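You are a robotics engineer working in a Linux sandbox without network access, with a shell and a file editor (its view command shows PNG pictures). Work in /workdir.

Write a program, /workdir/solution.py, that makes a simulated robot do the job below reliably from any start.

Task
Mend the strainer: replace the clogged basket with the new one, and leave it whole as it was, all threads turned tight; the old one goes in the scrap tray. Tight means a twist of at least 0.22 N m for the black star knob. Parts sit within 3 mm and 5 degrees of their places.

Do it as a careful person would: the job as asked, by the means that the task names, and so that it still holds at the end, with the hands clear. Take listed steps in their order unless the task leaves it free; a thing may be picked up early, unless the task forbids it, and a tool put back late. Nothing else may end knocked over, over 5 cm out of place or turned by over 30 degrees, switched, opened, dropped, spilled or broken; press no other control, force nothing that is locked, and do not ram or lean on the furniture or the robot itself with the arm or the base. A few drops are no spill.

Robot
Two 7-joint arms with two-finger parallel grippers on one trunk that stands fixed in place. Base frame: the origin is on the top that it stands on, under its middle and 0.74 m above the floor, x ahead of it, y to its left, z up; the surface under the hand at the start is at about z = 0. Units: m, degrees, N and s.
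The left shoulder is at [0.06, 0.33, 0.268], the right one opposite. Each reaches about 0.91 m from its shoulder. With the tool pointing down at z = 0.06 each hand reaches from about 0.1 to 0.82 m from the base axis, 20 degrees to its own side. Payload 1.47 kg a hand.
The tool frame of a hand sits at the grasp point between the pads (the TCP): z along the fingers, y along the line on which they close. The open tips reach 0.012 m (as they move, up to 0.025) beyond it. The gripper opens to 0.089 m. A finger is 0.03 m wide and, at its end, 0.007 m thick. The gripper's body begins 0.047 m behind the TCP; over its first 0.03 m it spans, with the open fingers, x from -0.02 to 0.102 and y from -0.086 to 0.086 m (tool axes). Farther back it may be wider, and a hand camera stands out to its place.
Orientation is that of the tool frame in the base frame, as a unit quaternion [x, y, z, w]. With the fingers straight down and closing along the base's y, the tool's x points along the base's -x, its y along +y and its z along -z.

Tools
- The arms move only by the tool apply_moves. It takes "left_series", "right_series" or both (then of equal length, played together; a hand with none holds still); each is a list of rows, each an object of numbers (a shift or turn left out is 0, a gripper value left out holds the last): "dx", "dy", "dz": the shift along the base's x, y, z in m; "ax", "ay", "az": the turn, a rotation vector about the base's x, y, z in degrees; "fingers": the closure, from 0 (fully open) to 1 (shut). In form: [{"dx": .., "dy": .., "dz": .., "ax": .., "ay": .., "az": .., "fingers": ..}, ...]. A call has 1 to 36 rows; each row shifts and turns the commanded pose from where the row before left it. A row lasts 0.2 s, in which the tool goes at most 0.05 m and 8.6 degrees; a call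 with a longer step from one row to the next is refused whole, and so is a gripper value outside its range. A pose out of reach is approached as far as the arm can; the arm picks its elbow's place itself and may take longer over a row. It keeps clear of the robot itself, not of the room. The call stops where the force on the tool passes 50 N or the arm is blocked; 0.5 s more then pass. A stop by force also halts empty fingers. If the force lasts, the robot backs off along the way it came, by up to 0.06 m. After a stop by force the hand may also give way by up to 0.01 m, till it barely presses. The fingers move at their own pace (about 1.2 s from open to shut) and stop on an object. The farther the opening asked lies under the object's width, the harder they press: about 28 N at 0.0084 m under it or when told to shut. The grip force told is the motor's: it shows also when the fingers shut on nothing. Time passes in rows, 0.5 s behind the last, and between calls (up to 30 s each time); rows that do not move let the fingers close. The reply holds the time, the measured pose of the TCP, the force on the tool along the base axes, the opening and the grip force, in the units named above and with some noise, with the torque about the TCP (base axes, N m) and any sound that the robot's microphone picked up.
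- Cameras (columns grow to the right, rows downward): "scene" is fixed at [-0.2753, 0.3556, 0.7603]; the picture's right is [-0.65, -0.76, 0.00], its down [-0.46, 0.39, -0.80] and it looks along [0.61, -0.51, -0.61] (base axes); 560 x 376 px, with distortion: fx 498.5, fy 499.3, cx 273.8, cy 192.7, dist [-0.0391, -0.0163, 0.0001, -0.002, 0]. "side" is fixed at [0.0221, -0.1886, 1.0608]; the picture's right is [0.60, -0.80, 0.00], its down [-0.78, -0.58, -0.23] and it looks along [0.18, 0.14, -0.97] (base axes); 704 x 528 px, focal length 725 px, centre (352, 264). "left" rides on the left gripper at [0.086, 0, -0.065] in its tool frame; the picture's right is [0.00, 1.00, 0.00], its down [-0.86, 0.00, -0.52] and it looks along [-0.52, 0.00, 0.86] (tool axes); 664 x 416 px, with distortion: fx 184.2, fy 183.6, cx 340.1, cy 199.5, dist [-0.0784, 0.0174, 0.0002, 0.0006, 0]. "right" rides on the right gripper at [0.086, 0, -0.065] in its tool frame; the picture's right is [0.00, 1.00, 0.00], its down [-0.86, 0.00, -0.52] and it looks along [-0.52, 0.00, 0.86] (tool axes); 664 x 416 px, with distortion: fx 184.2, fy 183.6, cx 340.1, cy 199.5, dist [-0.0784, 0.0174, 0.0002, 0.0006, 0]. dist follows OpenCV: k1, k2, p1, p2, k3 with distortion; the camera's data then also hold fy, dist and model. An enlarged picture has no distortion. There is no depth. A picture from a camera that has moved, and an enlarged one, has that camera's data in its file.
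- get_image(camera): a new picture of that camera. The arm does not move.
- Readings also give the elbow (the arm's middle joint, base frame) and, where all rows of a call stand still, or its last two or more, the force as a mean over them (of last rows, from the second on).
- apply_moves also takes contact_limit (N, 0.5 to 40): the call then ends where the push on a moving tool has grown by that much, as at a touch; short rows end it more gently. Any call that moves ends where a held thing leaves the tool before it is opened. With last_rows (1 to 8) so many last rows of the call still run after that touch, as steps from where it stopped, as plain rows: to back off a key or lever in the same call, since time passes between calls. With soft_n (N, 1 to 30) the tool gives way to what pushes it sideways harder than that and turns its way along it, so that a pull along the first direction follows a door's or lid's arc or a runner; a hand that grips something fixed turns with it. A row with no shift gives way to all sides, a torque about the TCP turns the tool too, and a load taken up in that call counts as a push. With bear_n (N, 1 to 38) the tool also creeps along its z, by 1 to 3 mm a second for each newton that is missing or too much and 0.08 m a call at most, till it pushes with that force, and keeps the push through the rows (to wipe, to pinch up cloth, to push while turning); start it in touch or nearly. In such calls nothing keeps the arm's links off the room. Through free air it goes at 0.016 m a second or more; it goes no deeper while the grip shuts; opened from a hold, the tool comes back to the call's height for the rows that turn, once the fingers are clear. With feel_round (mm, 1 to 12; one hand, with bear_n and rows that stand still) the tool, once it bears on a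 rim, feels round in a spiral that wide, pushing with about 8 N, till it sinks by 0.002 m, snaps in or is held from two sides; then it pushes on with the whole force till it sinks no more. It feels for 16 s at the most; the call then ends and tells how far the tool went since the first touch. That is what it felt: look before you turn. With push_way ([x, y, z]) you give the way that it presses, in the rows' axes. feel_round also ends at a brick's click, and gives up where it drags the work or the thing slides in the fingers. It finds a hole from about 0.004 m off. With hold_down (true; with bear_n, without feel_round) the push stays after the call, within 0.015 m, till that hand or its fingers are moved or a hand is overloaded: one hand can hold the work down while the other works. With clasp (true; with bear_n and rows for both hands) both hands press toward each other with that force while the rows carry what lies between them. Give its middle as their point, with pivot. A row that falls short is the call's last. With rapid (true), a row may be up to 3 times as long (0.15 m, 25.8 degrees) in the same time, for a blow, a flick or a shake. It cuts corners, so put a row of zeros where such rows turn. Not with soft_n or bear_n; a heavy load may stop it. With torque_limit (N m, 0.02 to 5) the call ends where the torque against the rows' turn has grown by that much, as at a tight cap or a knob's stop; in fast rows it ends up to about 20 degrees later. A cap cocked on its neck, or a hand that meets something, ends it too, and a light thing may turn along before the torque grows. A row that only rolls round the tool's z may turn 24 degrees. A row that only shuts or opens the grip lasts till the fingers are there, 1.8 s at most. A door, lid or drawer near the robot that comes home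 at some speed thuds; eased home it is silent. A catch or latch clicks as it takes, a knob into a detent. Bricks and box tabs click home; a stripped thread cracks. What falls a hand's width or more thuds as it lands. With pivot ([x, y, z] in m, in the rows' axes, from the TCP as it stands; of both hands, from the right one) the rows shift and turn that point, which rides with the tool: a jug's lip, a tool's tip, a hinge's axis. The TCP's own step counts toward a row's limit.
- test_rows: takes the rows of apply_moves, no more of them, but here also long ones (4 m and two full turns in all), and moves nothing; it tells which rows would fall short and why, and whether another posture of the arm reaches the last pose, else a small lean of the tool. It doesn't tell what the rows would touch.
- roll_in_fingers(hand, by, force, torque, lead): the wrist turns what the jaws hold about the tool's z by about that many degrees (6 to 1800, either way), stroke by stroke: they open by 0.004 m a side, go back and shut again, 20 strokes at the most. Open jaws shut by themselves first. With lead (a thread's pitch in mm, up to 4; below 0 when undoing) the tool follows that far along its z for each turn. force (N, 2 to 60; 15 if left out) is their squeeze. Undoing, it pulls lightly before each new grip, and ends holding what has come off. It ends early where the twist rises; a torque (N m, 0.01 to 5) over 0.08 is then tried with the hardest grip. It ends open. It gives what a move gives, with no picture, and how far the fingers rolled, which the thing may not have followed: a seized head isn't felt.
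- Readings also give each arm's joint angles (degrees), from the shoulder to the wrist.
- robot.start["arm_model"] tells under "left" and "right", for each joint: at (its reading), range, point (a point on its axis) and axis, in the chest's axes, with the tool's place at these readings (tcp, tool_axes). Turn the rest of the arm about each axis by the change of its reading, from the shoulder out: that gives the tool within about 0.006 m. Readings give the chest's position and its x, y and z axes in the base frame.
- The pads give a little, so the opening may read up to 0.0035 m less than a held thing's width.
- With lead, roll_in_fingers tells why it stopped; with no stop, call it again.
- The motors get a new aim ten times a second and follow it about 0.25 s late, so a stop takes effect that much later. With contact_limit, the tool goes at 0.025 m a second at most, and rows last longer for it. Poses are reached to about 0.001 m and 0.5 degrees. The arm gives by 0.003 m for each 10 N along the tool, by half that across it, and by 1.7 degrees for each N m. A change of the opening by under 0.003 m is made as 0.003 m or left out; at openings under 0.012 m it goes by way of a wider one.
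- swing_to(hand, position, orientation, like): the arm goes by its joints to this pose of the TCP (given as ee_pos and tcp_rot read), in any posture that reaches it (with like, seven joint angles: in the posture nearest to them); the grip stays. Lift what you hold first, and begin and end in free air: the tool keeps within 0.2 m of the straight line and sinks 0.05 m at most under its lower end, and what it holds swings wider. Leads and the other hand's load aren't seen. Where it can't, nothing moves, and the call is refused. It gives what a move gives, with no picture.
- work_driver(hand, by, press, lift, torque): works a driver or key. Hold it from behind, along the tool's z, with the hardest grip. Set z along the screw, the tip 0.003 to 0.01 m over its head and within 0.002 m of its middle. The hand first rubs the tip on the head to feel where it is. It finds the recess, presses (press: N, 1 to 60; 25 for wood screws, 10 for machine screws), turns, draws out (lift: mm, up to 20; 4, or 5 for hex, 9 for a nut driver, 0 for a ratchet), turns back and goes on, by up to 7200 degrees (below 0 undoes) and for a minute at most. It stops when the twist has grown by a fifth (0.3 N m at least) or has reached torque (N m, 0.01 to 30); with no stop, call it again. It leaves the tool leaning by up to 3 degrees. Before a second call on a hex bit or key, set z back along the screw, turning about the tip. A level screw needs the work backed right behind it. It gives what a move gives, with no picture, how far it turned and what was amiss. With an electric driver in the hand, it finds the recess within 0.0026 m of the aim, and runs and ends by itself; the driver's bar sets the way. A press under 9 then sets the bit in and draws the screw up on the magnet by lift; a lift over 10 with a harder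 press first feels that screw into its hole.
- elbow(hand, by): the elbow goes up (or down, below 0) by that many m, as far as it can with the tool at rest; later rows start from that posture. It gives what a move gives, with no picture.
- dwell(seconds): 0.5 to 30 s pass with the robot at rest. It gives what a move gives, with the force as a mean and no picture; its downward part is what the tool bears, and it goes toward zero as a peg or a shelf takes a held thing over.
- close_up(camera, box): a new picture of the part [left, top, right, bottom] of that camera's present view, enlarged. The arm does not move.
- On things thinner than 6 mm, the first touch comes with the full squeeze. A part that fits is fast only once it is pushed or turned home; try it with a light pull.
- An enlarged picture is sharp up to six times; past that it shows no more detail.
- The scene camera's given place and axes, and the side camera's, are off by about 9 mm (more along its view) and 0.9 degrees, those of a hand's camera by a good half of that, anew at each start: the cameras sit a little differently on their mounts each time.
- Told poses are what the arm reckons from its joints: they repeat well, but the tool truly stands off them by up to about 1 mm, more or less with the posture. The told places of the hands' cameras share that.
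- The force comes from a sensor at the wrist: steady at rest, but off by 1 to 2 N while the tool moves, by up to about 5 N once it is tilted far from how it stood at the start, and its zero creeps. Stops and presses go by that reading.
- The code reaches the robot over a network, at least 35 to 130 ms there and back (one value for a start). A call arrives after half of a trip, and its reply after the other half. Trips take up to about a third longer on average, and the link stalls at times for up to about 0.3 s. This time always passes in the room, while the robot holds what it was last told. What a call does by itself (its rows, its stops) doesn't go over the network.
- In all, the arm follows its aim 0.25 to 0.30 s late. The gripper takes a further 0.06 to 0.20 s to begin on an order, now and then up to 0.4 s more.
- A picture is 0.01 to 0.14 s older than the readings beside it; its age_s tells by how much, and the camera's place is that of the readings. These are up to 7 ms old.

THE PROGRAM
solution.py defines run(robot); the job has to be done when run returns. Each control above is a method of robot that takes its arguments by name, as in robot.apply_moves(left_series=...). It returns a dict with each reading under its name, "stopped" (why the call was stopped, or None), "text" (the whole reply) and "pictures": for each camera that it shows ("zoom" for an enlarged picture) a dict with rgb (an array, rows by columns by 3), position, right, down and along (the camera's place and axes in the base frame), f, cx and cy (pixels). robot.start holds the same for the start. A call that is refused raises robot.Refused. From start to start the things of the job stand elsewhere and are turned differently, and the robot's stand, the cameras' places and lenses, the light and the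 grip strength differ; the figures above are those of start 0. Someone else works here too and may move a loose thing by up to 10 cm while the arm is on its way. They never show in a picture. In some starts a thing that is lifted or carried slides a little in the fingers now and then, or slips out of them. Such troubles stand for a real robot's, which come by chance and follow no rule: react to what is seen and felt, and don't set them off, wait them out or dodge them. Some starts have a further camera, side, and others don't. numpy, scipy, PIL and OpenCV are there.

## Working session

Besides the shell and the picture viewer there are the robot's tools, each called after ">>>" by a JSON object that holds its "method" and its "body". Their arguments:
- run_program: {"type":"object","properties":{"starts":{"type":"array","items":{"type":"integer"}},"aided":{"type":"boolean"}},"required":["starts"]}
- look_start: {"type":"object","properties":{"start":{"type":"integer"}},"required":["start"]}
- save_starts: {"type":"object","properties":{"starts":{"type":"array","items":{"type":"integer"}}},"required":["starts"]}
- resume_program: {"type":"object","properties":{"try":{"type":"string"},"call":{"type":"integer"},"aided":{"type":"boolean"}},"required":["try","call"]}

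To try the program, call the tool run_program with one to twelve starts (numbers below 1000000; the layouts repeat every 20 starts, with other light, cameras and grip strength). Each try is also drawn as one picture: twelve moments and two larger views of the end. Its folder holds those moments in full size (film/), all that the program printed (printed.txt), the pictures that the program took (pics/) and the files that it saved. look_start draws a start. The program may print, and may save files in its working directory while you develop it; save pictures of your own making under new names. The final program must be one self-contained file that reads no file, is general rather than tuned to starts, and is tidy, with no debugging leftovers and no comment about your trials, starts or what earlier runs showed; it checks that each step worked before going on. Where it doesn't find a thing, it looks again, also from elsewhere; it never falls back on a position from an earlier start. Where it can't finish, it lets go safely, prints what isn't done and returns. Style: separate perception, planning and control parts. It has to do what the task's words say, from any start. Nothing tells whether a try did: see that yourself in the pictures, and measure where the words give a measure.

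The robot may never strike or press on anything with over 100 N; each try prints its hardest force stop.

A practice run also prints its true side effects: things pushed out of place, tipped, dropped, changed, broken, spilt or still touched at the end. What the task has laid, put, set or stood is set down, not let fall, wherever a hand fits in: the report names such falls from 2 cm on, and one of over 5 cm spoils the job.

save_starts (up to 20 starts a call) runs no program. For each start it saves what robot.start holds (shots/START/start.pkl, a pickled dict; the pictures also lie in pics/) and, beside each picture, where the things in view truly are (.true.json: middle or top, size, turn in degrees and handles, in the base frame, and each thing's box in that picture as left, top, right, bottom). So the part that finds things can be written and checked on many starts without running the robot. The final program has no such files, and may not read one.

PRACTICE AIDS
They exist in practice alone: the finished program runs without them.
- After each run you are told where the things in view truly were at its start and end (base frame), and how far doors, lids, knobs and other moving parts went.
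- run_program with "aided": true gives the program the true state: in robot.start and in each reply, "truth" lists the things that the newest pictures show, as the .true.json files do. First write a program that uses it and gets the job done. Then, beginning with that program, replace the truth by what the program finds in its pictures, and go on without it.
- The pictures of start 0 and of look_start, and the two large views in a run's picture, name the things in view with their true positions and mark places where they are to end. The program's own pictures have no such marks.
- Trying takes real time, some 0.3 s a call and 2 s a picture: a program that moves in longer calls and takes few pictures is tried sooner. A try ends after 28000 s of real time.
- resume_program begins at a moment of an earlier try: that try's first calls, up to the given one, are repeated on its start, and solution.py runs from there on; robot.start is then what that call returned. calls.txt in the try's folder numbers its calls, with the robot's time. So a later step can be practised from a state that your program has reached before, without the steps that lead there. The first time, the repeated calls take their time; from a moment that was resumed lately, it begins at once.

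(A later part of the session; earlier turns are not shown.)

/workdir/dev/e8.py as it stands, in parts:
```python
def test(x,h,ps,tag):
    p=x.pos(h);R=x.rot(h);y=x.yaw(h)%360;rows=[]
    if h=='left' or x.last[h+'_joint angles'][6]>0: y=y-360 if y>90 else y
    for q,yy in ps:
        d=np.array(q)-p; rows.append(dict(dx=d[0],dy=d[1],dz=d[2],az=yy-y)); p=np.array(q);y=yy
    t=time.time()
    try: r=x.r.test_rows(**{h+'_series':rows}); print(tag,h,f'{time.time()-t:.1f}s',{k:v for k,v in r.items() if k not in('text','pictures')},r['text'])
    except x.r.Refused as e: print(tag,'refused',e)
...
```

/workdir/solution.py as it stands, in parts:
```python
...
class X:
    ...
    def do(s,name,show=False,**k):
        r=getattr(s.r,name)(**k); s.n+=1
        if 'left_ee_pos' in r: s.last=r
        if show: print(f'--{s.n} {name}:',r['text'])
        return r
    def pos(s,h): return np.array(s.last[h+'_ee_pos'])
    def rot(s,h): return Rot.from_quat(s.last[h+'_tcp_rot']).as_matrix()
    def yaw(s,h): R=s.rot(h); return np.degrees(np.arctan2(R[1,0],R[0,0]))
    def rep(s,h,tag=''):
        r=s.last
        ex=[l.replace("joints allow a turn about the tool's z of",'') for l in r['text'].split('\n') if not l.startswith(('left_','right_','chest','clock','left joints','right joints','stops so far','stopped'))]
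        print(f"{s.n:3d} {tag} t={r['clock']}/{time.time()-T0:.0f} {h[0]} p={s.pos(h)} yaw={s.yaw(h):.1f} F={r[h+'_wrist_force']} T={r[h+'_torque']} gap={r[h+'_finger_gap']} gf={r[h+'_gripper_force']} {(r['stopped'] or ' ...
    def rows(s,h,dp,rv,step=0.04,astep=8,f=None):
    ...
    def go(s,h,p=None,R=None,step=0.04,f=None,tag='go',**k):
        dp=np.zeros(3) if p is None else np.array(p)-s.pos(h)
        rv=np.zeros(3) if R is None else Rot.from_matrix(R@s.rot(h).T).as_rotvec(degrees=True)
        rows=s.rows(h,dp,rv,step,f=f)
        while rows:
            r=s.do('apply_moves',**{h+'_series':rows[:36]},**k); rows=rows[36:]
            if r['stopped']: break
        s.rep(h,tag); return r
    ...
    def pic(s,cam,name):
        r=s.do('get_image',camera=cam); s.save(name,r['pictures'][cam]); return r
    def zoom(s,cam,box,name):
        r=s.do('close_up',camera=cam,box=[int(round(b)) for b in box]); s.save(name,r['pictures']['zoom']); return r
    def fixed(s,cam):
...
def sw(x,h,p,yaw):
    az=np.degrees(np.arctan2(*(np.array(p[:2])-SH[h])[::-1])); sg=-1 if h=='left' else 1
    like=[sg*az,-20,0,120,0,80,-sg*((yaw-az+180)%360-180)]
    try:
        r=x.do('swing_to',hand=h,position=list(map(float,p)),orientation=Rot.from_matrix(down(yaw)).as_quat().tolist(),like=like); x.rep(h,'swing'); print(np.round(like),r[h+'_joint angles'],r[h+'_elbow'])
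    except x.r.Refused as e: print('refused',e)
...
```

View /workdir/v/t.png

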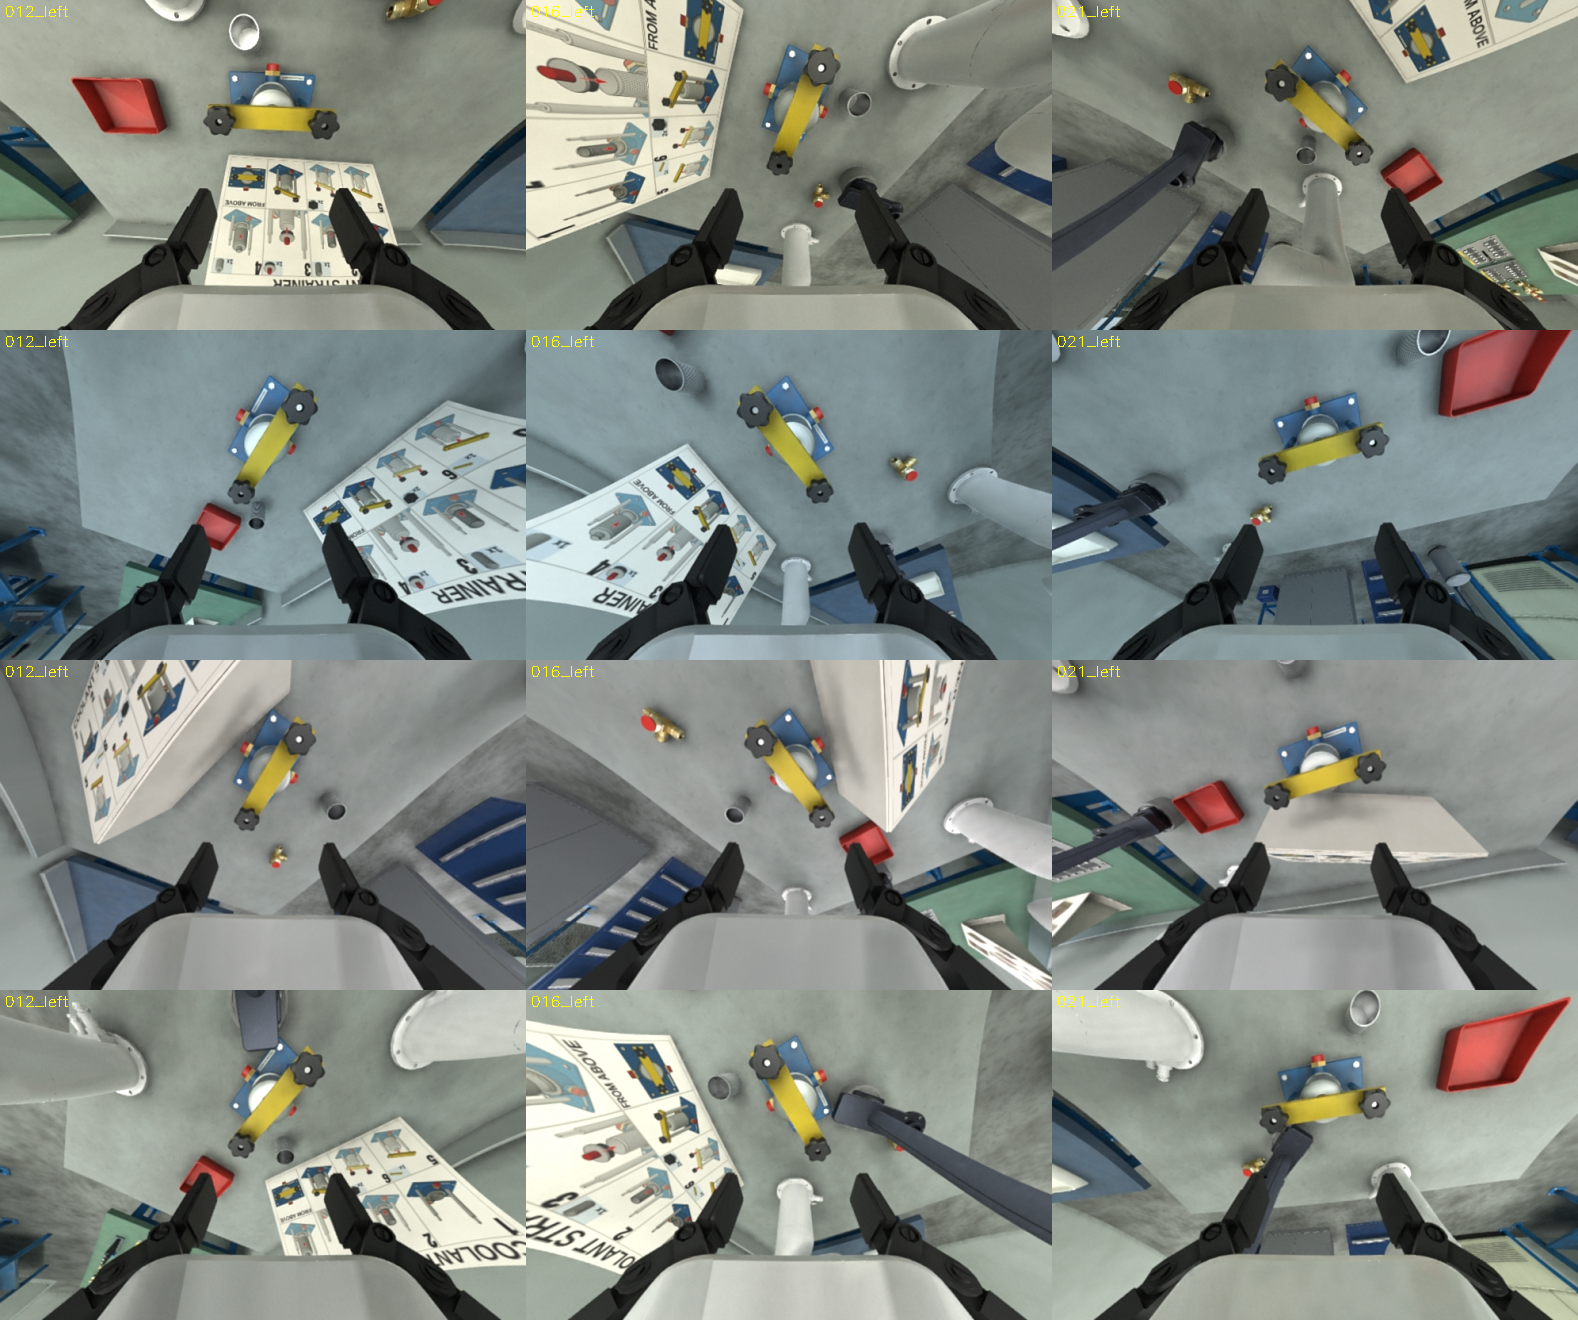

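```bash
mkdir -p /workdir/src; cd /workdir/src
cat > 1_model.py <<'E'
"""Replace the clogged basket of the coolant strainer.

The strainer is taken apart (knobs, bar, bell, plug), the clogged basket goes in the scrap tray,
and the strainer is built up again round the new basket, as its leaflet shows.

Parts of this file: geometry and dimensions, perception, planning, control, the job.
Lengths are in m, angles in degrees, and poses in the robot's base frame unless noted.
"""
from dataclasses import dataclass
from itertools import product

import cv2
import numpy as np
from scipy import ndimage
from scipy.spatial.transform import Rotation

# ----------------------------------------------------------------------------------------------
# Geometry
# ----------------------------------------------------------------------------------------------

UP = np.array([0.0, 0.0, 1.0])


def wrap(angle, period=360):
    return (angle + period / 2) % period - period / 2


def heading(vector):
    return np.degrees(np.arctan2(vector[1], vector[0]))


def toward(angle):
    return np.array([np.cos(np.radians(angle)), np.sin(np.radians(angle)), 0.0])


def turn(rotation_vector):
    return Rotation.from_rotvec(rotation_vector, degrees=True).as_matrix()


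def turn_between(start, end):
    return Rotation.from_matrix(end @ start.T).as_rotvec(degrees=True)


def swing(start, end):
    """The rotation vector of the smallest turn that takes one unit vector to another."""
    axis = np.cross(start, end)
    size = np.linalg.norm(axis)
    return axis * np.degrees(np.arctan2(size, start @ end)) / max(size, 1e-9)


def level_distance(a, b):
    return float(np.hypot(a[0] - b[0], a[1] - b[1]))


class Pose:
    """A rigid frame: position p and rotation matrix R."""

    def __init__(self, p=(0, 0, 0), R=None):
        self.p = np.array(p, float)
        self.R = np.eye(3) if R is None else R

    def __matmul__(self, other):
        return Pose(self.p + self.R @ other.p, self.R @ other.R)

    def __call__(self, points):
        return np.asarray(points) @ self.R.T + self.p

    def inverse(self):
        return Pose(-self.R.T @ self.p, self.R.T)

    def shifted(self, shift):
        return Pose(self.p + shift, self.R)

    def raised(self, height):
        return self.shifted(height * UP)

    def at_height(self, z):
        return self.raised(z - self.p[2])

    @property
    def axis(self):
        return self.R[:, 2]

    @property
    def yaw(self):
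        return heading(self.R[:, 0])

    @property
    def tilt(self):
        return np.degrees(np.arccos(np.clip(self.R[2, 2], -1, 1)))


def upright(position, yaw=0.0):
    return Pose(position, turn(yaw * UP))


def tool_pose(position, yaw, lean=0.0):
    """Fingers down, camera side towards yaw; a positive lean points the fingers that way too."""
    return Pose(position, turn(yaw * UP) @ turn([0, -lean, 0]) @ np.diag([1.0, -1.0, -1.0]))


# ----------------------------------------------------------------------------------------------
# Dimensions
# ----------------------------------------------------------------------------------------------

STUD_OFFSET = 0.064
STUD_TOP = 0.177
THREAD_PITCH = 0.00125
THREAD_START = 0.172
PLATE = (0.17, 0.11, 0.008)
TRAY = (0.15, 0.12, 0.04)
TRAY_FLOOR = 0.004
FULL_GAP = 0.089


@dataclass(frozen=True)
class Part:
    """A loose part. Its frame stands at the middle of its foot, with z along its axis."""
    name: str
    kind: str
    radius: float
    height: float
    grip_height: float
    grip_width: float
    open_gap: float
    seat: tuple


KNOBS = tuple(Part(name, 'knob', 0.0175, 0.022, 0.030, 0.0325, 0.056, (x, 0, 0.164))
              for name, x in (('first knob', -STUD_OFFSET), ('second knob', STUD_OFFSET)))
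BAR = Part('bar', 'bar', 0.085, 0.012, 0.028, 0.030, 0.056, (0, 0, 0.152))
BELL = Part('bell', 'bell', 0.036, 0.108, 0.091, 0.072, FULL_GAP, (0, 0, 0.044))
PLUG = Part('plug', 'plug', 0.023, 0.035, 0.045, 0.0156, 0.045, (0, 0, 0.088))
OLD_BASKET = Part('clogged basket', 'old basket', 0.023, 0.072, 0.072, 0.046, 0.072, (0, 0, 0.030))
NEW_BASKET = Part('new basket', 'new basket', 0.023, 0.072, 0.072, 0.046, 0.072, (0, 0, 0.030))


class Trouble(Exception):
    """A step didn't work."""
E
cat > /workdir/dev/probe.py <<'E'
# quick aided pipeline to observe disturbances and gather pictures
import pickle,time,json
LOG=open('log.txt','w'); REC=[]
def log(*a): print(*a,file=LOG,flush=True)
np.set_printoptions(precision=4,suppress=True,linewidth=200)
SH={'left':np.array([0.06,0.33,0.268]),'right':np.array([0.06,-0.33,0.268])}
NAMES={'knob':'black star knob','bar':'yellow clamp bar','bell':'bell cover','plug':'plug','old basket':'clogged','new basket':'new basket'}
class Lost(Exception): pass
class P:
    def __init__(s,robot): s.r=robot; s.last=robot.start; s.n=0; s.seen={}; s.note(robot.start)
    def note(s,r):
        for t in r.get('truth',[]):
            if 'centre' in t and 'knob' not in t['name']: s.seen[t['name']]=t
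    def do(s,name,**k):
        s.n+=1
        r=getattr(s.r,name)(**k)
        if 'left_ee_pos' in r: s.last=r
        s.note(r)
        if name!='test_rows':
            ex=[l for l in r['text'].split('\n') if not l.startswith(('left_','right_','chest','clock','left joints','right joints','stops so far','stopped','head','truth')) and 'picture' not in l]
            if r.get('stopped') or ex: log(s.n,name,'t',r.get('clock'),'STOP',r.get('stopped'),'|',' / '.join(ex)[:200])
        return r
    def tool(s): return Pose(s.last[s.h+'_ee_pos'],Rotation.from_quat(s.last[s.h+'_tcp_rot']).as_matrix())
    def gap(s): return s.last[s.h+'_finger_gap']
    def play(s,rows,**k):
        while rows:
            r=s.do('apply_moves',**{s.h+'_series':rows[:36]},**k); rows=rows[36:]
            if r['stopped']: break
        return r
    def rows(s,poses,step=0.04,start=None):
        a=start or s.tool(); out=[]
        for b in poses:
            if b is None: out.append({}); continue
            d=np.r_[b.p-a.p,turn_between(a.R,b.R)]; n=int(max(1,np.ceil(np.linalg.norm(d[:3])/step),np.ceil(np.linalg.norm(d[3:])/8.4)))
            out+=[dict(zip(['dx','dy','dz','ax','ay','az'],map(float,d/n))) for _ in range(n)]; a=b
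        return out
    def route(s,b,z):
        a=s.tool(); sh=SH[s.h]; pa,pb=heading(a.p-sh),heading(b.p-sh); ra,rb=level_distance(a.p,sh),level_distance(b.p,sh)
        qa,qb=wrap(a.yaw-pa),wrap(b.yaw-pb); z=max(z,b.p[2])
        n=int(max(1,np.ceil(max(level_distance(a.p,b.p)/0.04,abs(qb-qa+pb-pa)/8.2))))
        z0=max(z,a.p[2]); out=[a.at_height(z0),None]
        for t in np.arange(1,n+1)/n:
            ph=pa+t*wrap(pb-pa); p=sh+toward(ph)*(ra+t*(rb-ra)); p[2]=z0+t*(z-z0); out.append(tool_pose(p,ph+qa+t*(qb-qa)))
        return out+[None,b]
    def go(s,b,z,gap=None):
        rows=s.rows(s.route(b,z))
        if gap: rows[0]['fingers']=1-gap/0.089
        r=s.play(rows)
        if not r['stopped']: r=s.play(s.rows([b]))
        return r
    def grip(s,gap): return s.play([{'fingers':float(np.clip(1-gap/0.089,0,1))}])
    def pic(s,label,part,P=None,rad=None):
        if P is None: r=s.do('get_image',camera=s.h); pic=r['pictures'][s.h]
        else:
            T=s.tool(); c=T([0.086,0,-0.065]); A=T.R@np.array([[0,1,0],[-0.8558,0,-0.5173],[-0.5173,0,0.8558]]).T
            q=(P-c)@A; u=340+184*q[0]/q[2]; v=200+184*q[1]/q[2]; hh=min(184*rad/q[2],207); ww=hh*664/416
            u=np.clip(u,ww,664-ww); v=np.clip(v,hh,416-hh)
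            r=s.do('close_up',camera=s.h,box=[int(round(b)) for b in (u-ww,v-hh,u+ww,v+hh)]); pic=r['pictures']['zoom']
        REC.append(dict(n=s.n,label=label,part=part.name if part else None,hand=s.h,truth=r['truth'],pos=s.last[s.h+'_ee_pos'],quat=s.last[s.h+'_tcp_rot'],gap=s.gap(),pic={k:v for k,v in pic.items() if k!='rgb'},png=cv2.imencode('.png',pic['rgb'])[1]))
        return r
    def true(s,r,part,near,avoid=None):
        L=[t for t in r['truth'] if NAMES[part.kind] in t['name'] and 'centre' in t]
        if not L: return None
        return min(L,key=lambda t:np.linalg.norm(np.array(t['centre'])-near))
    def show(s,tag,r,part,near):
        t=s.true(r,part,near)
        if t is None: log(s.n,tag,part.name,'NOT SEEN'); return
        rel=s.tool().inverse()(t['centre'])
        log(s.n,tag,part.name,'t',s.last['clock'],'c',t['centre'],'yaw',t['yaw'],'tilt',t['tilt'],'rel',rel.round(4),'gap',s.gap(),'F',s.last[s.h+'_wrist_force']); return t
    def down(s,dz,limit=5,step=0.004): return s.play(s.rows([s.tool().raised(-dz)],step),contact_limit=limit)
    def yaws(s,p,cands):
        ph=heading(p-SH[s.h]); return sorted(cands,key=lambda y:abs(wrap(y-ph)))
    def pick(s,part,foot,cands,z):
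        for attempt in range(4):
            yaw=s.yaws(foot,cands(None))[0]; G=tool_pose(foot+UP*part.grip_height,yaw); mid=foot+UP*part.height/2
            s.go(G.at_height(foot[2]+part.height+0.06),z,part.open_gap)
            r=s.pic('hover_w',part); t=s.show('hover',r,part,mid)
            if t is None or t['tilt']>10: raise Lost(part.name)
            if level_distance(t['centre'],foot)>0.006: foot=np.array(t['centre'])-UP*part.height/2; log('MOVED'); continue
            s.pic('hover_z',part,mid,max(part.radius,part.height/2)*1.5)
            yaw=s.yaws(foot,cands(t))[0]; G=tool_pose(np.r_[t['centre'][:2],foot[2]+part.grip_height],yaw)
            s.play(s.rows([G.at_height(s.tool().p[2]),None,G.at_height(foot[2]+part.height+0.03)]))
            r=s.play(s.rows([G],0.005),contact_limit=8)
            r=s.pic('pre_z',part,mid,max(part.radius,part.height/2)*1.5); t=s.show('pre',r,part,mid)
            if t is None or level_distance(t['centre'],G.p)>0.004:
                log('MOVED late'); s.pic('moved_w',part); s.play(s.rows([s.tool().at_height(foot[2]+part.height+0.06)])); continue
            s.grip(0); s.show('shut',s.pic('shut_z',part,mid,max(part.radius,part.height/2)*1.5),part,mid)
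            return
        raise Lost(part.name)
    def mid(s,part): return s.tool().p-UP*(part.grip_height-part.height/2)
    def carry(s,part,foot,yaw,clear,hover):
        G=tool_pose(foot+UP*part.grip_height,yaw)
        r=s.play(s.rows([s.tool().at_height(max(clear+part.grip_height,s.tool().p[2]+0.01))],0.025)); s.check(r,part,'lifted')
        r=s.go(G.at_height(hover+part.grip_height),clear+part.grip_height); t=s.check(r,part,'carried')
        off=G.p-np.array(t['centre']); off[2]=0
        if np.linalg.norm(off)>0.0012: log('CORRECT',off); s.play(s.rows([s.tool().shifted(off)]))
    def check(s,r,part,tag):
        stop=r['stopped']
        r=s.pic(tag+'_z',part,s.mid(part),max(part.radius,part.height/2)*1.5); t=s.show(tag,r,part,s.mid(part))
        if stop or t is None or s.gap()<part.grip_width-0.006 or np.linalg.norm(s.mid(part)-t['centre'])>0.03:
            log('LOST'); s.pic('lost_w',part); s.do('dwell',seconds=2); t=s.show('lost',s.pic('lost_w',part),part,s.mid(part))
            s.grip(0.089); s.play(s.rows([s.tool().at_height(0.3)])); t=s.show('lost',s.pic('lost_w',part),part,s.mid(part))
            if t is None or t['tilt']>10: raise Lost(part.name)
            s.again=np.array(t['centre'])-UP*part.height/2; raise Trouble
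        return t
    def put(s,part,foot):
        r=s.down(s.tool().p[2]-foot[2]-part.grip_height+0.004); log(s.n,'put',part.name,'dz',round(s.tool().p[2]-foot[2]-part.grip_height,4),'F',s.last[s.h+'_wrist_force'])
        s.grip(part.open_gap); s.play(s.rows([s.tool().at_height(foot[2]+part.height+0.06)]))
        s.show('placed',s.pic('placed_z',part,foot+UP*part.height/2,max(part.radius,part.height/2)*1.5),part,foot+UP*part.height/2)
    def transfer(s,part,src,cands,dst,yaw,clear,hover,held=False,put=True):
        for k in range(4):
            try:
                if not held: s.pick(part,src,cands,0.22)
                s.carry(part,dst,yaw,clear,hover)
                if put: s.put(part,dst)
                return
            except Trouble: held=False; src=s.again
        raise Lost(part.name)
    def roll(s,deg):
        n=int(np.ceil(abs(deg)/24)); return [{'az':deg/n,'dz':deg/n/360*THREAD_PITCH} for _ in range(n)]
    def unscrew(s,part,site):
        foot=site(part.seat); ph=heading(foot-SH[s.h]); y0=ph-120+wrap(site.yaw-(ph-120),60)
        s.pick(part,foot,lambda t:[y0],0.22)
        for i in range(14):
            s.play(s.roll(240)+[{'dz':0.003},{},{},{}]); F=s.last[s.h+'_wrist_force']; log(s.n,'stroke',i,s.tool().p,F,s.gap())
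            if abs(F[2])<3: return
            s.play([{'dz':-0.003},{},{'fingers':1-0.046/0.089}]+[{'az':-24.}]*10+[{},{'fingers':1}])
        raise Lost('thread')
    def screw(s,part,site,torque):
        r=s.down(0.025,4,0.003); log(s.n,'touch',s.tool().p,s.last[s.h+'_wrist_force']); s.play([{'dz':-0.001}])
        for i in range(14):
            y0=s.tool().yaw; r=s.play(s.roll(-240),torque_limit=0.1); log(s.n,'stroke',i,s.tool().p,s.last[s.h+'_wrist_force'],s.last[s.h+'_torque'],s.gap())
            if r['stopped']: break
            s.play([{'fingers':1-0.046/0.089}]+[{'az':24.}]*10+[{},{'fingers':1}])
        for i in range(20):
            s.play([{'az':-3},{},{}]); T=s.last[s.h+'_torque']; log(s.n,'tight',T,s.gap(),round(s.tool().yaw,1))
            if T[2]>torque: break
        s.grip(part.open_gap); s.play(s.rows([s.tool().raised(0.04)])); s.show('tight',s.pic('placed_z',part,site(part.seat),0.03),part,site(part.seat))
    def swing(s,h,T,like):
        try: s.do('swing_to',hand=h,position=list(map(float,T.p)),orientation=Rotation.from_matrix(T.R).as_quat().tolist(),like=like); log('swing',h,s.last[h+'_joint angles'],s.last[h+'_ee_pos'])
        except s.r.Refused as e: log('refused',e)
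    def spot(s,site,rad,taken):
        best=None
        for r,a in product(np.arange(0.13,0.30,0.01),range(0,360,10)):
            p=site.p+r*toward(a); d=level_distance(p,SH[s.h])
            if not 0.27<d<0.66: continue
            c=min([level_distance(p,q)-w-rad for q,w in taken]+[s.boxdist(p,t)-rad for t in s.seen.values() if any(k in t['name'] for k in('leaflet','tray','valve','new'))])
            cost=r-3*min(c,0.075)
            if best is None or cost<best[0]: best=(cost,p,c)
        log('spot',best); return best[1]
    def boxdist(s,p,t):
        q=np.abs(upright(t['centre'],t['yaw']).inverse()(p)[:2])-np.array(t['size'][:2])/2; return np.linalg.norm(np.maximum(q,0))
def job(x):
    b=x.seen['yellow clamp bar']; site=upright([*b['centre'][:2],0],b['yaw'])
    things=[site(k.seat) for k in KNOBS]+[np.array(x.seen['new basket']['centre'])]
    h=x.h=max(SH,key=lambda h:min(min(level_distance(p,SH[h])-0.24,0.71-level_distance(p,SH[h])) for p in things)); o=[k for k in SH if k!=h][0]
    log('hand',h)
    x.swing(o,Pose(SH[o]+[0.16,0,0.80],turn([0,25,0])),[0,-10,0,35,0,0,0])
    sg=-1 if h=='left' else 1; ph=heading(site.p-SH[h])
    for i,dy in enumerate((-110,0,110)):
        T=tool_pose(site.p+UP*0.29-0.03*toward(ph+dy),ph+dy)
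        if i==0: x.swing(h,T.raised(0.04),[sg*ph,-20,0,120,0,80,-sg*dy])
        x.go(T,0.29); x.pic('cal_w',None); x.pic('cal_z',None,site.p+UP*0.12,0.12)
    taken=[(site.p,0.10),(np.zeros(3),0.07)]+[(p,0.07) for p in SH.values()]; spots={}
    any_=lambda t:range(0,360,15); diag=lambda t:[site.yaw+45+90*k for k in range(4)]
    def away(p): return x.yaws(p,[y for y in range(0,360,15) if abs(wrap(y-heading(p-site.p)))<70])[0]
    for k in KNOBS:
        x.unscrew(k,site); p=spots[k]=x.spot(site,0.02,taken); taken.append((p,0.0))
        x.transfer(k,None,any_,p,away(p),0.195,0.03,held=True)
    for part in (BAR,BELL,PLUG):
        p=spots[part]=x.spot(site,min(part.radius,0.06),taken); taken.append((p,part.radius*(0.5 if part is BAR else 1)))
        c=(lambda t:[(t['yaw'] if t else site.yaw)+a for a in(0,180)]) if part is BAR else diag
        yaw=x.yaws(p,[heading(p-site.p)+a for a in (90,-90)])[0] if part is BAR else away(p); spots[part.name]=yaw
        x.transfer(part,site(part.seat),c,p,yaw,0.195,0.03)
    tr=[t for n,t in x.seen.items() if 'tray' in n][0]; p=np.r_[tr['centre'][:2],TRAY_FLOOR]; d=level_distance(p,SH[h])
    if not 0.2<d<0.70: p=x.spot(site,0.023,taken); log('tray out of reach')
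    x.transfer(OLD_BASKET,site(OLD_BASKET.seat),diag,p,x.yaws(p,any_(0))[0],0.195 if d<0.66 else 0.15,0.06)
    spots[NEW_BASKET]=np.r_[x.seen['new basket']['centre'][:2],0]; yd=x.yaws(site.p,diag(0))[0]
    for part,hover in ((NEW_BASKET,0.06),(PLUG,0.115),(BELL,0.135)):
        p=spots[part]; x.transfer(part,p,lambda t:[away(p)],site(part.seat),yd,0.195,hover)
    x.transfer(BAR,spots[BAR],lambda t:[(t['yaw'] if t else spots['bar'])+a for a in(0,180)],site(BAR.seat),x.yaws(site.p,[site.yaw,site.yaw+180])[0],0.195,0.187)
    for k in KNOBS[::-1]:
        p=spots[k]; foot=site(k.seat)
        x.transfer(k,p,lambda t:[away(p)+(wrap(t['yaw']-away(p),60) if t else 0)],foot,heading(foot-SH[h])+120,0.195,0.187,put=False)
        x.screw(k,site,0.45)
    x.play(x.rows([x.tool().at_height(0.3)])); x.pic('end_w',None); log('DONE',x.last['clock'])
def run(robot):
    x=P(robot)
    try: job(x)
    except Lost as e: log('GAVE UP',e); print('lost',e)
    finally: pickle.dump(REC,open('rec.pkl','wb'))
E
cd /workdir; cat src/1_model.py dev/probe.py > solution.py; python3 -c "import solution"; rm -f log.txt; grep -h -o '"name": "[^"]*"' -r runs/008_start16 shots | sort | uniq -c; grep -h "plug\|clog" runs/008_start16/printed.txt | head -4 | cut -c1-200
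```

```text
     80 "name": "bell cover"
    160 "name": "black star knob"
     56 "name": "leaflet"
     80 "name": "new basket"
     24 "name": "red-plugged valve body"
    108 "name": "scrap tray"
     80 "name": "yellow clamp bar"
     magnet plug [0.31, -0.1, 0.243] [0.046, 0.046, 0.035] -90.0 0 [0.225, 0.26]
     red-plugged valve body [0.124, 0.14, 0.027] [0.076, 0.051, 0.054] -77.0 0 [0.0, 0.054]
     clogged basket [0.311, -0.1, 0.234] [0.046, 0.046, 0.072] -90.0 0 [0.198, 0.27]
     magnet plug [0.3, 0.05, 0.018] [0.046, 0.046, 0.035] -90.0 0 [0.0, 0.035]
```

```bash
cd /workdir; sed -i "s/'plug':'plug'/'plug':'magnet plug'/" dev/probe.py; cat src/1_model.py dev/probe.py > solution.py
```

```text
(no output)
```

>>> {"method": "run_program", "body": {"starts": [100,101,102,103,105,107,108,110,111,114,116,118], "aided": true}}

```text
start 100: the program ran to its end; ended at 564 s after 324 calls; force stops 0; side effects: none; picture: runs/012_start100/film.png
truly, at the start (base frame, m): new basket middle [0.293, 0.031, 0.036], turned 72.0 degrees; bell cover middle [0.148, 0.007, 0.098], turned -45.0 degrees; yellow clamp bar middle [0.148, 0.007, 0.158], turned -45.0 degrees; black star knob middle [0.103, 0.052, 0.175], turned -45.0 degrees; black star knob middle [0.194, -0.038, 0.175], turned -45.0 degrees; scrap tray top [0.403, -0.219, 0.004], turned -45.0 degrees; leaflet middle [0.417, 0.198, 0.133], turned -63.0 degrees; scrap tray middle [0.403, -0.219, 0.02], turned -45.0 degrees
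truly, at the end (base frame, m): new basket middle [0.149, 0.007, 0.066], turned 104.0 degrees; bell cover middle [0.149, 0.007, 0.098], turned -45.0 degrees; yellow clamp bar middle [0.149, 0.007, 0.158], turned -45.0 degrees; black star knob middle [0.194, -0.038, 0.175], turned 165.0 degrees; black star knob middle [0.349, 0.065, 0.016], turned -8.0 degrees; clogged basket middle [0.404, -0.219, 0.04], turned -120.0 degrees; scrap tray top [0.403, -0.219, 0.004], turned -45.0 degrees; leaflet middle [0.417, 0.198, 0.133], turned -63.0 degrees; red-plugged valve body middle [-0.153, 0.045, 0.027], turned -32.0 degrees
lost first knob

start 101: the program ran to its end; ended at 406 s after 271 calls; force stops 0; side effects: none; picture: runs/012_start101/film.png
truly, at the start (base frame, m): new basket middle [0.151, -0.197, 0.036], turned 54.0 degrees; bell cover middle [0.26, -0.15, 0.098], turned -90.0 degrees; yellow clamp bar middle [0.26, -0.15, 0.158], turned -90.0 degrees; black star knob middle [0.26, -0.086, 0.175], turned -90.0 degrees; black star knob middle [0.26, -0.214, 0.175], turned -90.0 degrees; scrap tray top [0.28, -0.49, 0.004], turned -90.0 degrees; leaflet middle [0.513, -0.054, 0.133], turned -92.0 degrees; scrap tray middle [0.28, -0.49, 0.02], turned -90.0 degrees
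truly, at the end (base frame, m): new basket middle [0.26, -0.149, 0.066], turned 98.0 degrees; magnet plug middle [0.261, -0.15, 0.106], turned -90.0 degrees; bell cover middle [0.192, -0.313, 0.054], turned -120.0 degrees; yellow clamp bar middle [0.05, -0.151, 0.006], turned -90.0 degrees; black star knob middle [0.295, 0.047, 0.011], turned 138.0 degrees; black star knob middle [0.196, 0.028, 0.011], turned 165.0 degrees; clogged basket middle [0.13, -0.041, 0.036], turned -120.0 degrees; scrap tray top [0.28, -0.49, 0.004], turned -90.0 degrees; scrap tray middle [0.28, -0.49, 0.02], turned -90.0 degrees
lost bell

start 102: the program ran to its end; ended at 604 s after 327 calls; force stops 0; side effects: none; picture: runs/012_start102/film.png
truly, at the start (base frame, m): new basket middle [0.218, -0.002, 0.036], turned -47.0 degrees; bell cover middle [0.31, -0.1, 0.098], turned -90.0 degrees; yellow clamp bar middle [0.31, -0.1, 0.158], turned -90.0 degrees; black star knob middle [0.31, -0.036, 0.175], turned -90.0 degrees; black star knob middle [0.31, -0.164, 0.175], turned -90.0 degrees; scrap tray top [0.33, -0.44, 0.004], turned -90.0 degrees; leaflet middle [0.583, -0.138, 0.133], turned -82.0 degrees; scrap tray middle [0.33, -0.44, 0.02], turned -90.0 degrees; red-plugged valve body middle [0.124, 0.14, 0.027], turned -77.0 degrees
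truly, at the end (base frame, m): new basket middle [0.31, -0.1, 0.066], turned 73.0 degrees; bell cover middle [0.311, -0.099, 0.098], turned -90.0 degrees; yellow clamp bar middle [0.311, -0.101, 0.158], turned -90.0 degrees; black star knob middle [0.31, -0.036, 0.175], turned 98.0 degrees; black star knob middle [0.31, -0.164, 0.175], turned 156.0 degrees; clogged basket middle [0.143, -0.071, 0.036], turned -120.0 degrees; scrap tray top [0.33, -0.44, 0.004], turned -90.0 degrees; leaflet middle [0.583, -0.138, 0.133], turned -82.0 degrees; red-plugged valve body middle [0.124, 0.14, 0.027], turned -77.0 degrees

start 103: the program ran to its end; ended at 630 s after 353 calls; force stops 0; side effects: none; picture: runs/012_start103/film.png
truly, at the start (base frame, m): new basket middle [0.199, -0.241, 0.036], turned -33.0 degrees; bell cover middle [0.26, -0.05, 0.098], turned -90.0 degrees; yellow clamp bar middle [0.26, -0.05, 0.158], turned -90.0 degrees; black star knob middle [0.26, 0.014, 0.175], turned -90.0 degrees; black star knob middle [0.26, -0.114, 0.175], turned -90.0 degrees; scrap tray top [0.28, -0.39, 0.004], turned -90.0 degrees; leaflet middle [0.502, -0.025, 0.133], turned -79.0 degrees; scrap tray middle [0.28, -0.39, 0.02], turned -90.0 degrees
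truly, at the end (base frame, m): new basket middle [0.26, -0.05, 0.066], turned -3.0 degrees; bell cover middle [0.259, -0.05, 0.098], turned -89.0 degrees; yellow clamp bar middle [0.26, -0.051, 0.158], turned -90.0 degrees; black star knob middle [0.26, 0.014, 0.175], turned -144.0 degrees; black star knob middle [0.26, -0.114, 0.175], turned 147.0 degrees; clogged basket middle [0.103, -0.079, 0.036], turned -135.0 degrees; scrap tray top [0.28, -0.39, 0.004], turned -90.0 degrees; leaflet middle [0.502, -0.025, 0.133], turned -79.0 degrees; red-plugged valve body middle [0.074, 0.19, 0.027], turned -77.0 degrees

start 105: the program ran to its end; ended at 607 s after 337 calls; force stops 0; side effects: none; picture: runs/012_start105/film.png
truly, at the start (base frame, m): new basket middle [0.244, 0.096, 0.036], turned 46.0 degrees; bell cover middle [0.361, 0.205, 0.098], turned -135.0 degrees; yellow clamp bar middle [0.361, 0.205, 0.158], turned -135.0 degrees; black star knob middle [0.406, 0.25, 0.175], turned -135.0 degrees; black star knob middle [0.315, 0.16, 0.175], turned -135.0 degrees; scrap tray top [0.134, -0.05, 0.004], turned -135.0 degrees; leaflet middle [0.563, 0.019, 0.133], turned -127.0 degrees; red-plugged valve body middle [0.399, 0.506, 0.027], turned -122.0 degrees
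truly, at the end (base frame, m): new basket middle [0.36, 0.204, 0.066], turned 121.0 degrees; bell cover middle [0.363, 0.204, 0.098], turned -135.0 degrees; yellow clamp bar middle [0.361, 0.205, 0.158], turned -135.0 degrees; black star knob middle [0.406, 0.25, 0.175], turned 83.0 degrees; black star knob middle [0.315, 0.16, 0.175], turned 56.0 degrees; clogged basket middle [0.134, -0.05, 0.04], turned 150.0 degrees; scrap tray top [0.134, -0.05, 0.004], turned -135.0 degrees; leaflet middle [0.563, 0.019, 0.133], turned -127.0 degrees; red-plugged valve body middle [0.399, 0.506, 0.027], turned -122.0 degrees

start 107: the program ran to its end; ended at 610 s after 329 calls; force stops 0; side effects: none; picture: runs/012_start107/film.png
truly, at the start (base frame, m): new basket middle [0.186, -0.146, 0.036], turned 99.0 degrees; bell cover middle [0.31, -0.1, 0.098], turned -90.0 degrees; yellow clamp bar middle [0.31, -0.1, 0.158], turned -90.0 degrees; black star knob middle [0.31, -0.036, 0.175], turned -90.0 degrees; black star knob middle [0.31, -0.164, 0.175], turned -90.0 degrees; scrap tray top [0.33, -0.44, 0.004], turned -90.0 degrees; leaflet middle [0.522, 0.015, 0.133], turned -90.0 degrees; scrap tray middle [0.33, -0.44, 0.02], turned -90.0 degrees; red-plugged valve body middle [0.124, 0.14, 0.027], turned -77.0 degrees
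truly, at the end (base frame, m): new basket middle [0.31, -0.101, 0.066], turned 144.0 degrees; bell cover middle [0.31, -0.1, 0.098], turned -90.0 degrees; yellow clamp bar middle [0.31, -0.101, 0.158], turned -90.0 degrees; black star knob middle [0.31, -0.036, 0.175], turned 109.0 degrees; black star knob middle [0.31, -0.164, 0.175], turned -88.0 degrees; clogged basket middle [0.366, 0.048, 0.036], turned -90.0 degrees; scrap tray top [0.33, -0.44, 0.004], turned -90.0 degrees; leaflet middle [0.522, 0.015, 0.133], turned -90.0 degrees; red-plugged valve body middle [0.124, 0.14, 0.027], turned -77.0 degrees

start 108: the program ran to its end; ended at 600 s after 336 calls; force stops 0; side effects: none; picture: runs/012_start108/film.png
truly, at the start (base frame, m): new basket middle [0.314, -0.295, 0.036], turned 113.0 degrees; bell cover middle [0.31, -0.1, 0.098], turned -90.0 degrees; yellow clamp bar middle [0.31, -0.1, 0.158], turned -90.0 degrees; black star knob middle [0.31, -0.036, 0.175], turned -90.0 degrees; black star knob middle [0.31, -0.164, 0.175], turned -90.0 degrees; scrap tray top [0.33, -0.44, 0.004], turned -90.0 degrees; scrap tray middle [0.33, -0.44, 0.02], turned -90.0 degrees; leaflet middle [0.572, -0.043, 0.133], turned -101.0 degrees
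truly, at the end (base frame, m): new basket middle [0.309, -0.101, 0.066], turned 143.0 degrees; bell cover middle [0.31, -0.101, 0.098], turned -90.0 degrees; yellow clamp bar middle [0.311, -0.1, 0.158], turned -90.0 degrees; black star knob middle [0.31, -0.036, 0.175], turned 104.0 degrees; black star knob middle [0.31, -0.164, 0.175], turned 151.0 degrees; clogged basket middle [0.423, 0.026, 0.036], turned -89.0 degrees; scrap tray top [0.33, -0.44, 0.004], turned -90.0 degrees; leaflet middle [0.572, -0.043, 0.133], turned -101.0 degrees; red-plugged valve body middle [0.124, 0.14, 0.027], turned -77.0 degrees

start 110: the program ran to its end; ended at 632 s after 354 calls; force stops 0; side effects: none; picture: runs/012_start110/film.png
truly, at the start (base frame, m): new basket middle [0.483, -0.104, 0.036], turned 118.0 degrees; bell cover middle [0.5, 0.01, 0.098], turned 0.0 degrees; yellow clamp bar middle [0.5, 0.01, 0.158], turned 0.0 degrees; black star knob middle [0.436, 0.01, 0.175], turned 0.0 degrees; black star knob middle [0.564, 0.01, 0.175], turned 0.0 degrees; scrap tray top [0.701, 0.071, 0.004], turned -139.0 degrees; red-plugged valve body middle [0.26, -0.176, 0.027], turned 13.0 degrees
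truly, at the end (base frame, m): new basket middle [0.499, 0.01, 0.066], turned 118.0 degrees; bell cover middle [0.5, 0.01, 0.098], turned 0.0 degrees; yellow clamp bar middle [0.501, 0.01, 0.158], turned 0.0 degrees; black star knob middle [0.436, 0.01, 0.175], turned -127.0 degrees; black star knob middle [0.564, 0.01, 0.175], turned -123.0 degrees; clogged basket middle [0.672, 0.079, 0.04], turned 24.0 degrees; scrap tray top [0.701, 0.071, 0.004], turned -139.0 degrees; red-plugged valve body middle [0.26, -0.176, 0.027], turned 13.0 degrees; scrap tray middle [0.701, 0.071, 0.02], turned -139.0 degrees; leaflet middle [0.551, 0.354, 0.133], turned -2.0 degrees

start 111: the program ran to its end; ended at 347 s after 179 calls; force stops 0; side effects: strainer basket on the floor; picture: runs/012_start111/film.png
truly, at the start (base frame, m): new basket middle [0.665, -0.04, 0.036], turned 168.0 degrees; bell cover middle [0.5, -0.01, 0.098], turned 180.0 degrees; yellow clamp bar middle [0.5, -0.01, 0.158], turned 180.0 degrees; black star knob middle [0.564, -0.01, 0.175], turned -180.0 degrees; black star knob middle [0.436, -0.01, 0.175], turned -180.0 degrees; scrap tray top [0.16, -0.03, 0.004], turned 180.0 degrees; leaflet middle [0.634, -0.212, 0.133], turned -179.0 degrees
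truly, at the end (base frame, m): new basket middle [0.797, 0.532, -0.717], turned 96.0 degrees; magnet plug middle [0.355, 0.242, 0.018], turned -164.0 degrees; bell cover middle [0.321, 0.055, 0.054], turned -120.0 degrees; yellow clamp bar middle [0.327, -0.109, 0.006], turned -60.0 degrees; black star knob middle [0.465, 0.187, 0.011], turned -73.0 degrees; black star knob middle [0.371, 0.143, 0.011], turned -42.0 degrees; clogged basket middle [0.161, -0.03, 0.04], turned -150.0 degrees; scrap tray top [0.16, -0.03, 0.004], turned -180.0 degrees; leaflet middle [0.634, -0.213, 0.133], turned -179.0 degrees; red-plugged valve body middle [0.74, 0.176, 0.027], turned -167.0 degrees; scrap tray middle [0.16, -0.03, 0.02], turned -180.0 degrees
lost new basket

start 114: the program ran to its end; ended at 415 s after 254 calls; force stops 0; side effects: none; picture: runs/012_start114/film.png
truly, at the start (base frame, m): new basket middle [0.298, -0.209, 0.036], turned 161.0 degrees; bell cover middle [0.26, -0.05, 0.098], turned -90.0 degrees; yellow clamp bar middle [0.26, -0.05, 0.158], turned -90.0 degrees; black star knob middle [0.26, 0.014, 0.175], turned -90.0 degrees; black star knob middle [0.26, -0.114, 0.175], turned -90.0 degrees; scrap tray top [0.28, -0.39, 0.004], turned -90.0 degrees
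truly, at the end (base frame, m): new basket middle [0.261, -0.049, 0.066], turned 176.0 degrees; bell cover middle [0.261, -0.051, 0.098], turned -90.0 degrees; yellow clamp bar middle [0.261, -0.049, 0.158], turned -90.0 degrees; black star knob middle [0.388, 0.104, 0.011], turned 49.0 degrees; black star knob middle [0.336, 0.138, 0.011], turned -12.0 degrees; clogged basket middle [0.129, 0.059, 0.036], turned -120.0 degrees; scrap tray top [0.28, -0.39, 0.004], turned -90.0 degrees; red-plugged valve body middle [0.074, 0.19, 0.027], turned -77.0 degrees; leaflet middle [0.559, -0.091, 0.133], turned -107.0 degrees
lost second knob

start 116: the program ran to its end; ended at 594 s after 325 calls; force stops 0; side effects: none; picture: runs/012_start116/film.png
truly, at the start (base frame, m): new basket middle [0.354, -0.307, 0.036], turned -128.0 degrees; bell cover middle [0.31, -0.1, 0.098], turned -90.0 degrees; yellow clamp bar middle [0.31, -0.1, 0.158], turned -90.0 degrees; black star knob middle [0.31, -0.036, 0.175], turned -90.0 degrees; black star knob middle [0.31, -0.164, 0.175], turned -90.0 degrees; scrap tray top [0.33, -0.44, 0.004], turned -90.0 degrees; leaflet middle [0.545, 0.016, 0.133], turned -102.0 degrees; scrap tray middle [0.33, -0.44, 0.02], turned -90.0 degrees
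truly, at the end (base frame, m): new basket middle [0.31, -0.1, 0.066], turned -67.0 degrees; bell cover middle [0.31, -0.1, 0.098], turned -90.0 degrees; yellow clamp bar middle [0.31, -0.099, 0.158], turned -90.0 degrees; black star knob middle [0.31, -0.036, 0.175], turned 132.0 degrees; black star knob middle [0.31, -0.164, 0.175], turned 130.0 degrees; clogged basket middle [0.329, -0.44, 0.04], turned -150.0 degrees; scrap tray top [0.33, -0.44, 0.004], turned -90.0 degrees; leaflet middle [0.545, 0.016, 0.133], turned -102.0 degrees; red-plugged valve body middle [0.124, 0.14, 0.027], turned -77.0 degrees

start 118: the program ran to its end; ended at 300 s after 162 calls; force stops 0; side effects: none; picture: runs/012_start118/film.png
truly, at the start (base frame, m): new basket middle [0.41, -0.129, 0.036], turned 117.0 degrees; bell cover middle [0.26, -0.05, 0.098], turned -90.0 degrees; yellow clamp bar middle [0.26, -0.05, 0.158], turned -90.0 degrees; black star knob middle [0.26, 0.014, 0.175], turned -90.0 degrees; black star knob middle [0.26, -0.114, 0.175], turned -90.0 degrees; scrap tray top [0.283, -0.31, 0.004], turned -20.0 degrees; scrap tray middle [0.283, -0.31, 0.02], turned -20.0 degrees; leaflet middle [0.612, 0.066, 0.133], turned -82.0 degrees
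truly, at the end (base frame, m): new basket middle [0.41, -0.129, 0.036], turned 117.0 degrees; magnet plug middle [0.261, 0.12, 0.018], turned -15.0 degrees; bell cover middle [0.438, -0.018, 0.054], turned -90.0 degrees; yellow clamp bar middle [0.078, -0.155, 0.006], turned -60.0 degrees; black star knob middle [0.413, 0.079, 0.011], turned 47.0 degrees; black star knob middle [0.329, 0.138, 0.011], turned 135.0 degrees; clogged basket middle [0.307, -0.286, 0.027], turned -112.0 degrees; scrap tray top [0.284, -0.308, 0.004], turned -22.0 degrees; scrap tray middle [0.284, -0.308, 0.02], turned -22.0 degrees
lost clogged basket
```

```bash
cd /workdir; for s in runs/012_*; do echo "== $s"; grep -a "MOVED\|LOST\|GAVE\|refused\|CORRECT\|DONE" $s/log.txt | tr '\n' ';' | cut -c1-400; echo; done; grep -ah "STOP" runs/012_*/log.txt | sed 's/^[0-9]* //; s/t [0-9.]* //; s/[-0-9.]\+/#/g' | cut -c1-220 | sort | uniq -c | sort -rn | head -20; head -3 runs/012_start100/log.txt | cut -c1-200
```

```text
== runs/012_start100
CORRECT [-0.004   0.0015  0.    ];CORRECT [-0.0985  0.055   0.    ];CORRECT [0.002 0.    0.   ];MOVED late;MOVED;CORRECT [-0.001 -0.001  0.   ];CORRECT [-0.001 -0.001  0.   ];MOVED;MOVED;LOST;GAVE UP first knob;

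== runs/012_start101
CORRECT [-0.001  0.001  0.   ];MOVED;MOVED;LOST;LOST;LOST;LOST;GAVE UP bell;

== runs/012_start102
CORRECT [-0.0013 -0.      0.    ];CORRECT [0.    0.002 0.   ];DONE 603.9;

== runs/012_start103
CORRECT [0.0007 0.0014 0.    ];MOVED late;MOVED;CORRECT [0.001 0.001 0.   ];DONE 630.0;

== runs/012_start105
CORRECT [-0.0018 -0.001   0.    ];CORRECT [-0.001  -0.0008  0.    ];CORRECT [-0.001  -0.0009  0.    ];CORRECT [-0.0014 -0.0002  0.    ];CORRECT [0.001 0.002 0.   ];CORRECT [-0.0013  0.0007  0.    ];CORRECT [-0.0017  0.0013  0.    ];DONE 606.6;

== runs/012_start107
CORRECT [-0.0005  0.0011  0.    ];CORRECT [-0.001  0.001  0.   ];DONE 609.5;

== runs/012_start108
CORRECT [0.0013 0.002  0.    ];CORRECT [0.0015 0.0001 0.    ];CORRECT [0.0013 0.0002 0.    ];CORRECT [ 0.001 -0.001  0.   ];CORRECT [0.001 0.001 0.   ];DONE 599.4;

== runs/012_start110
CORRECT [ 0.012 -0.003  0.   ];LOST;CORRECT [ 0.001 -0.001  0.   ];DONE 632.3;

== runs/012_start111
LOST;GAVE UP new basket;

== runs/012_start114
CORRECT [-0.0019 -0.001   0.    ];CORRECT [-0.0008 -0.001   0.    ];CORRECT [-0.0012 -0.0007  0.    ];CORRECT [-0.001  0.001  0.   ];CORRECT [-0.001 -0.001  0.   ];LOST;GAVE UP second knob;

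== runs/012_start116
CORRECT [ 0.001 -0.001  0.   ];DONE 593.6;

== runs/012_start118
LOST;GAVE UP clogged basket;

    822 close_up t None STOP None | # times; it has an f, cx and cy of its own
    214 get_image t None STOP None | taken
     96 apply_moves STOP stopped in row # (left hand): the force on the tool changed by as much as was asked; the commanded pose now lies on the row's line, as far along as the tool got | 
     27 apply_moves STOP stopped in row # (right hand): the force on the tool changed by as much as was asked; the commanded pose now lies on the row's line, as far along as the tool got | 
     21 apply_moves STOP None | left hand out of reach, approached as far as the arm can: row # (row #: the arm would meet the other arm; short by # m and # degrees)
     14 apply_moves STOP None | right hand out of reach, approached as far as the arm can: row # (row #: the arm would meet the other arm; short by # m and # degrees)
     12 apply_moves STOP stopped in row # (left hand): the torque grew by the amount asked; the commanded pose is now the measured one | 
      3 apply_moves STOP stopped in row # (right hand): the torque grew by the amount asked; the commanded pose is now the measured one | 
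      3 apply_moves STOP None | right hand out of reach, approached as far as the arm can: row # (row #: the arm would meet the robot's body; short by # m and # degrees)
      2 apply_moves STOP stopped in row # (left hand): the held thing left the tool; the commanded pose is now the measured one | 
      2 apply_moves STOP None | left hand out of reach, approached as far as the arm can: row # (row #: the arm is stretched; short by # m and # degrees)
      2 apply_moves STOP None | heard: thud
      1 dwell STOP None | heard: thud
      1 apply_moves STOP stopped in row # (right hand): the held thing left the tool; the commanded pose is now the measured one | 
      1 apply_moves STOP stopped in row # (left hand): the arm was blocked (arm near the other arm); the commanded pose is now the measured one | left hand out of reach, approached as far as the arm can: row # (row #: the arm wo
hand right
swing left [83.8, -29.3, -5.1, 72.3, 33.1, -43.4, 76.0] [0.2203, 0.3301, 1.0679]
swing right [79.5, -23.2, 0.4, 122.9, 0.0, 80.3, 114.2] [0.1236, 0.0236, 0.3296]
```

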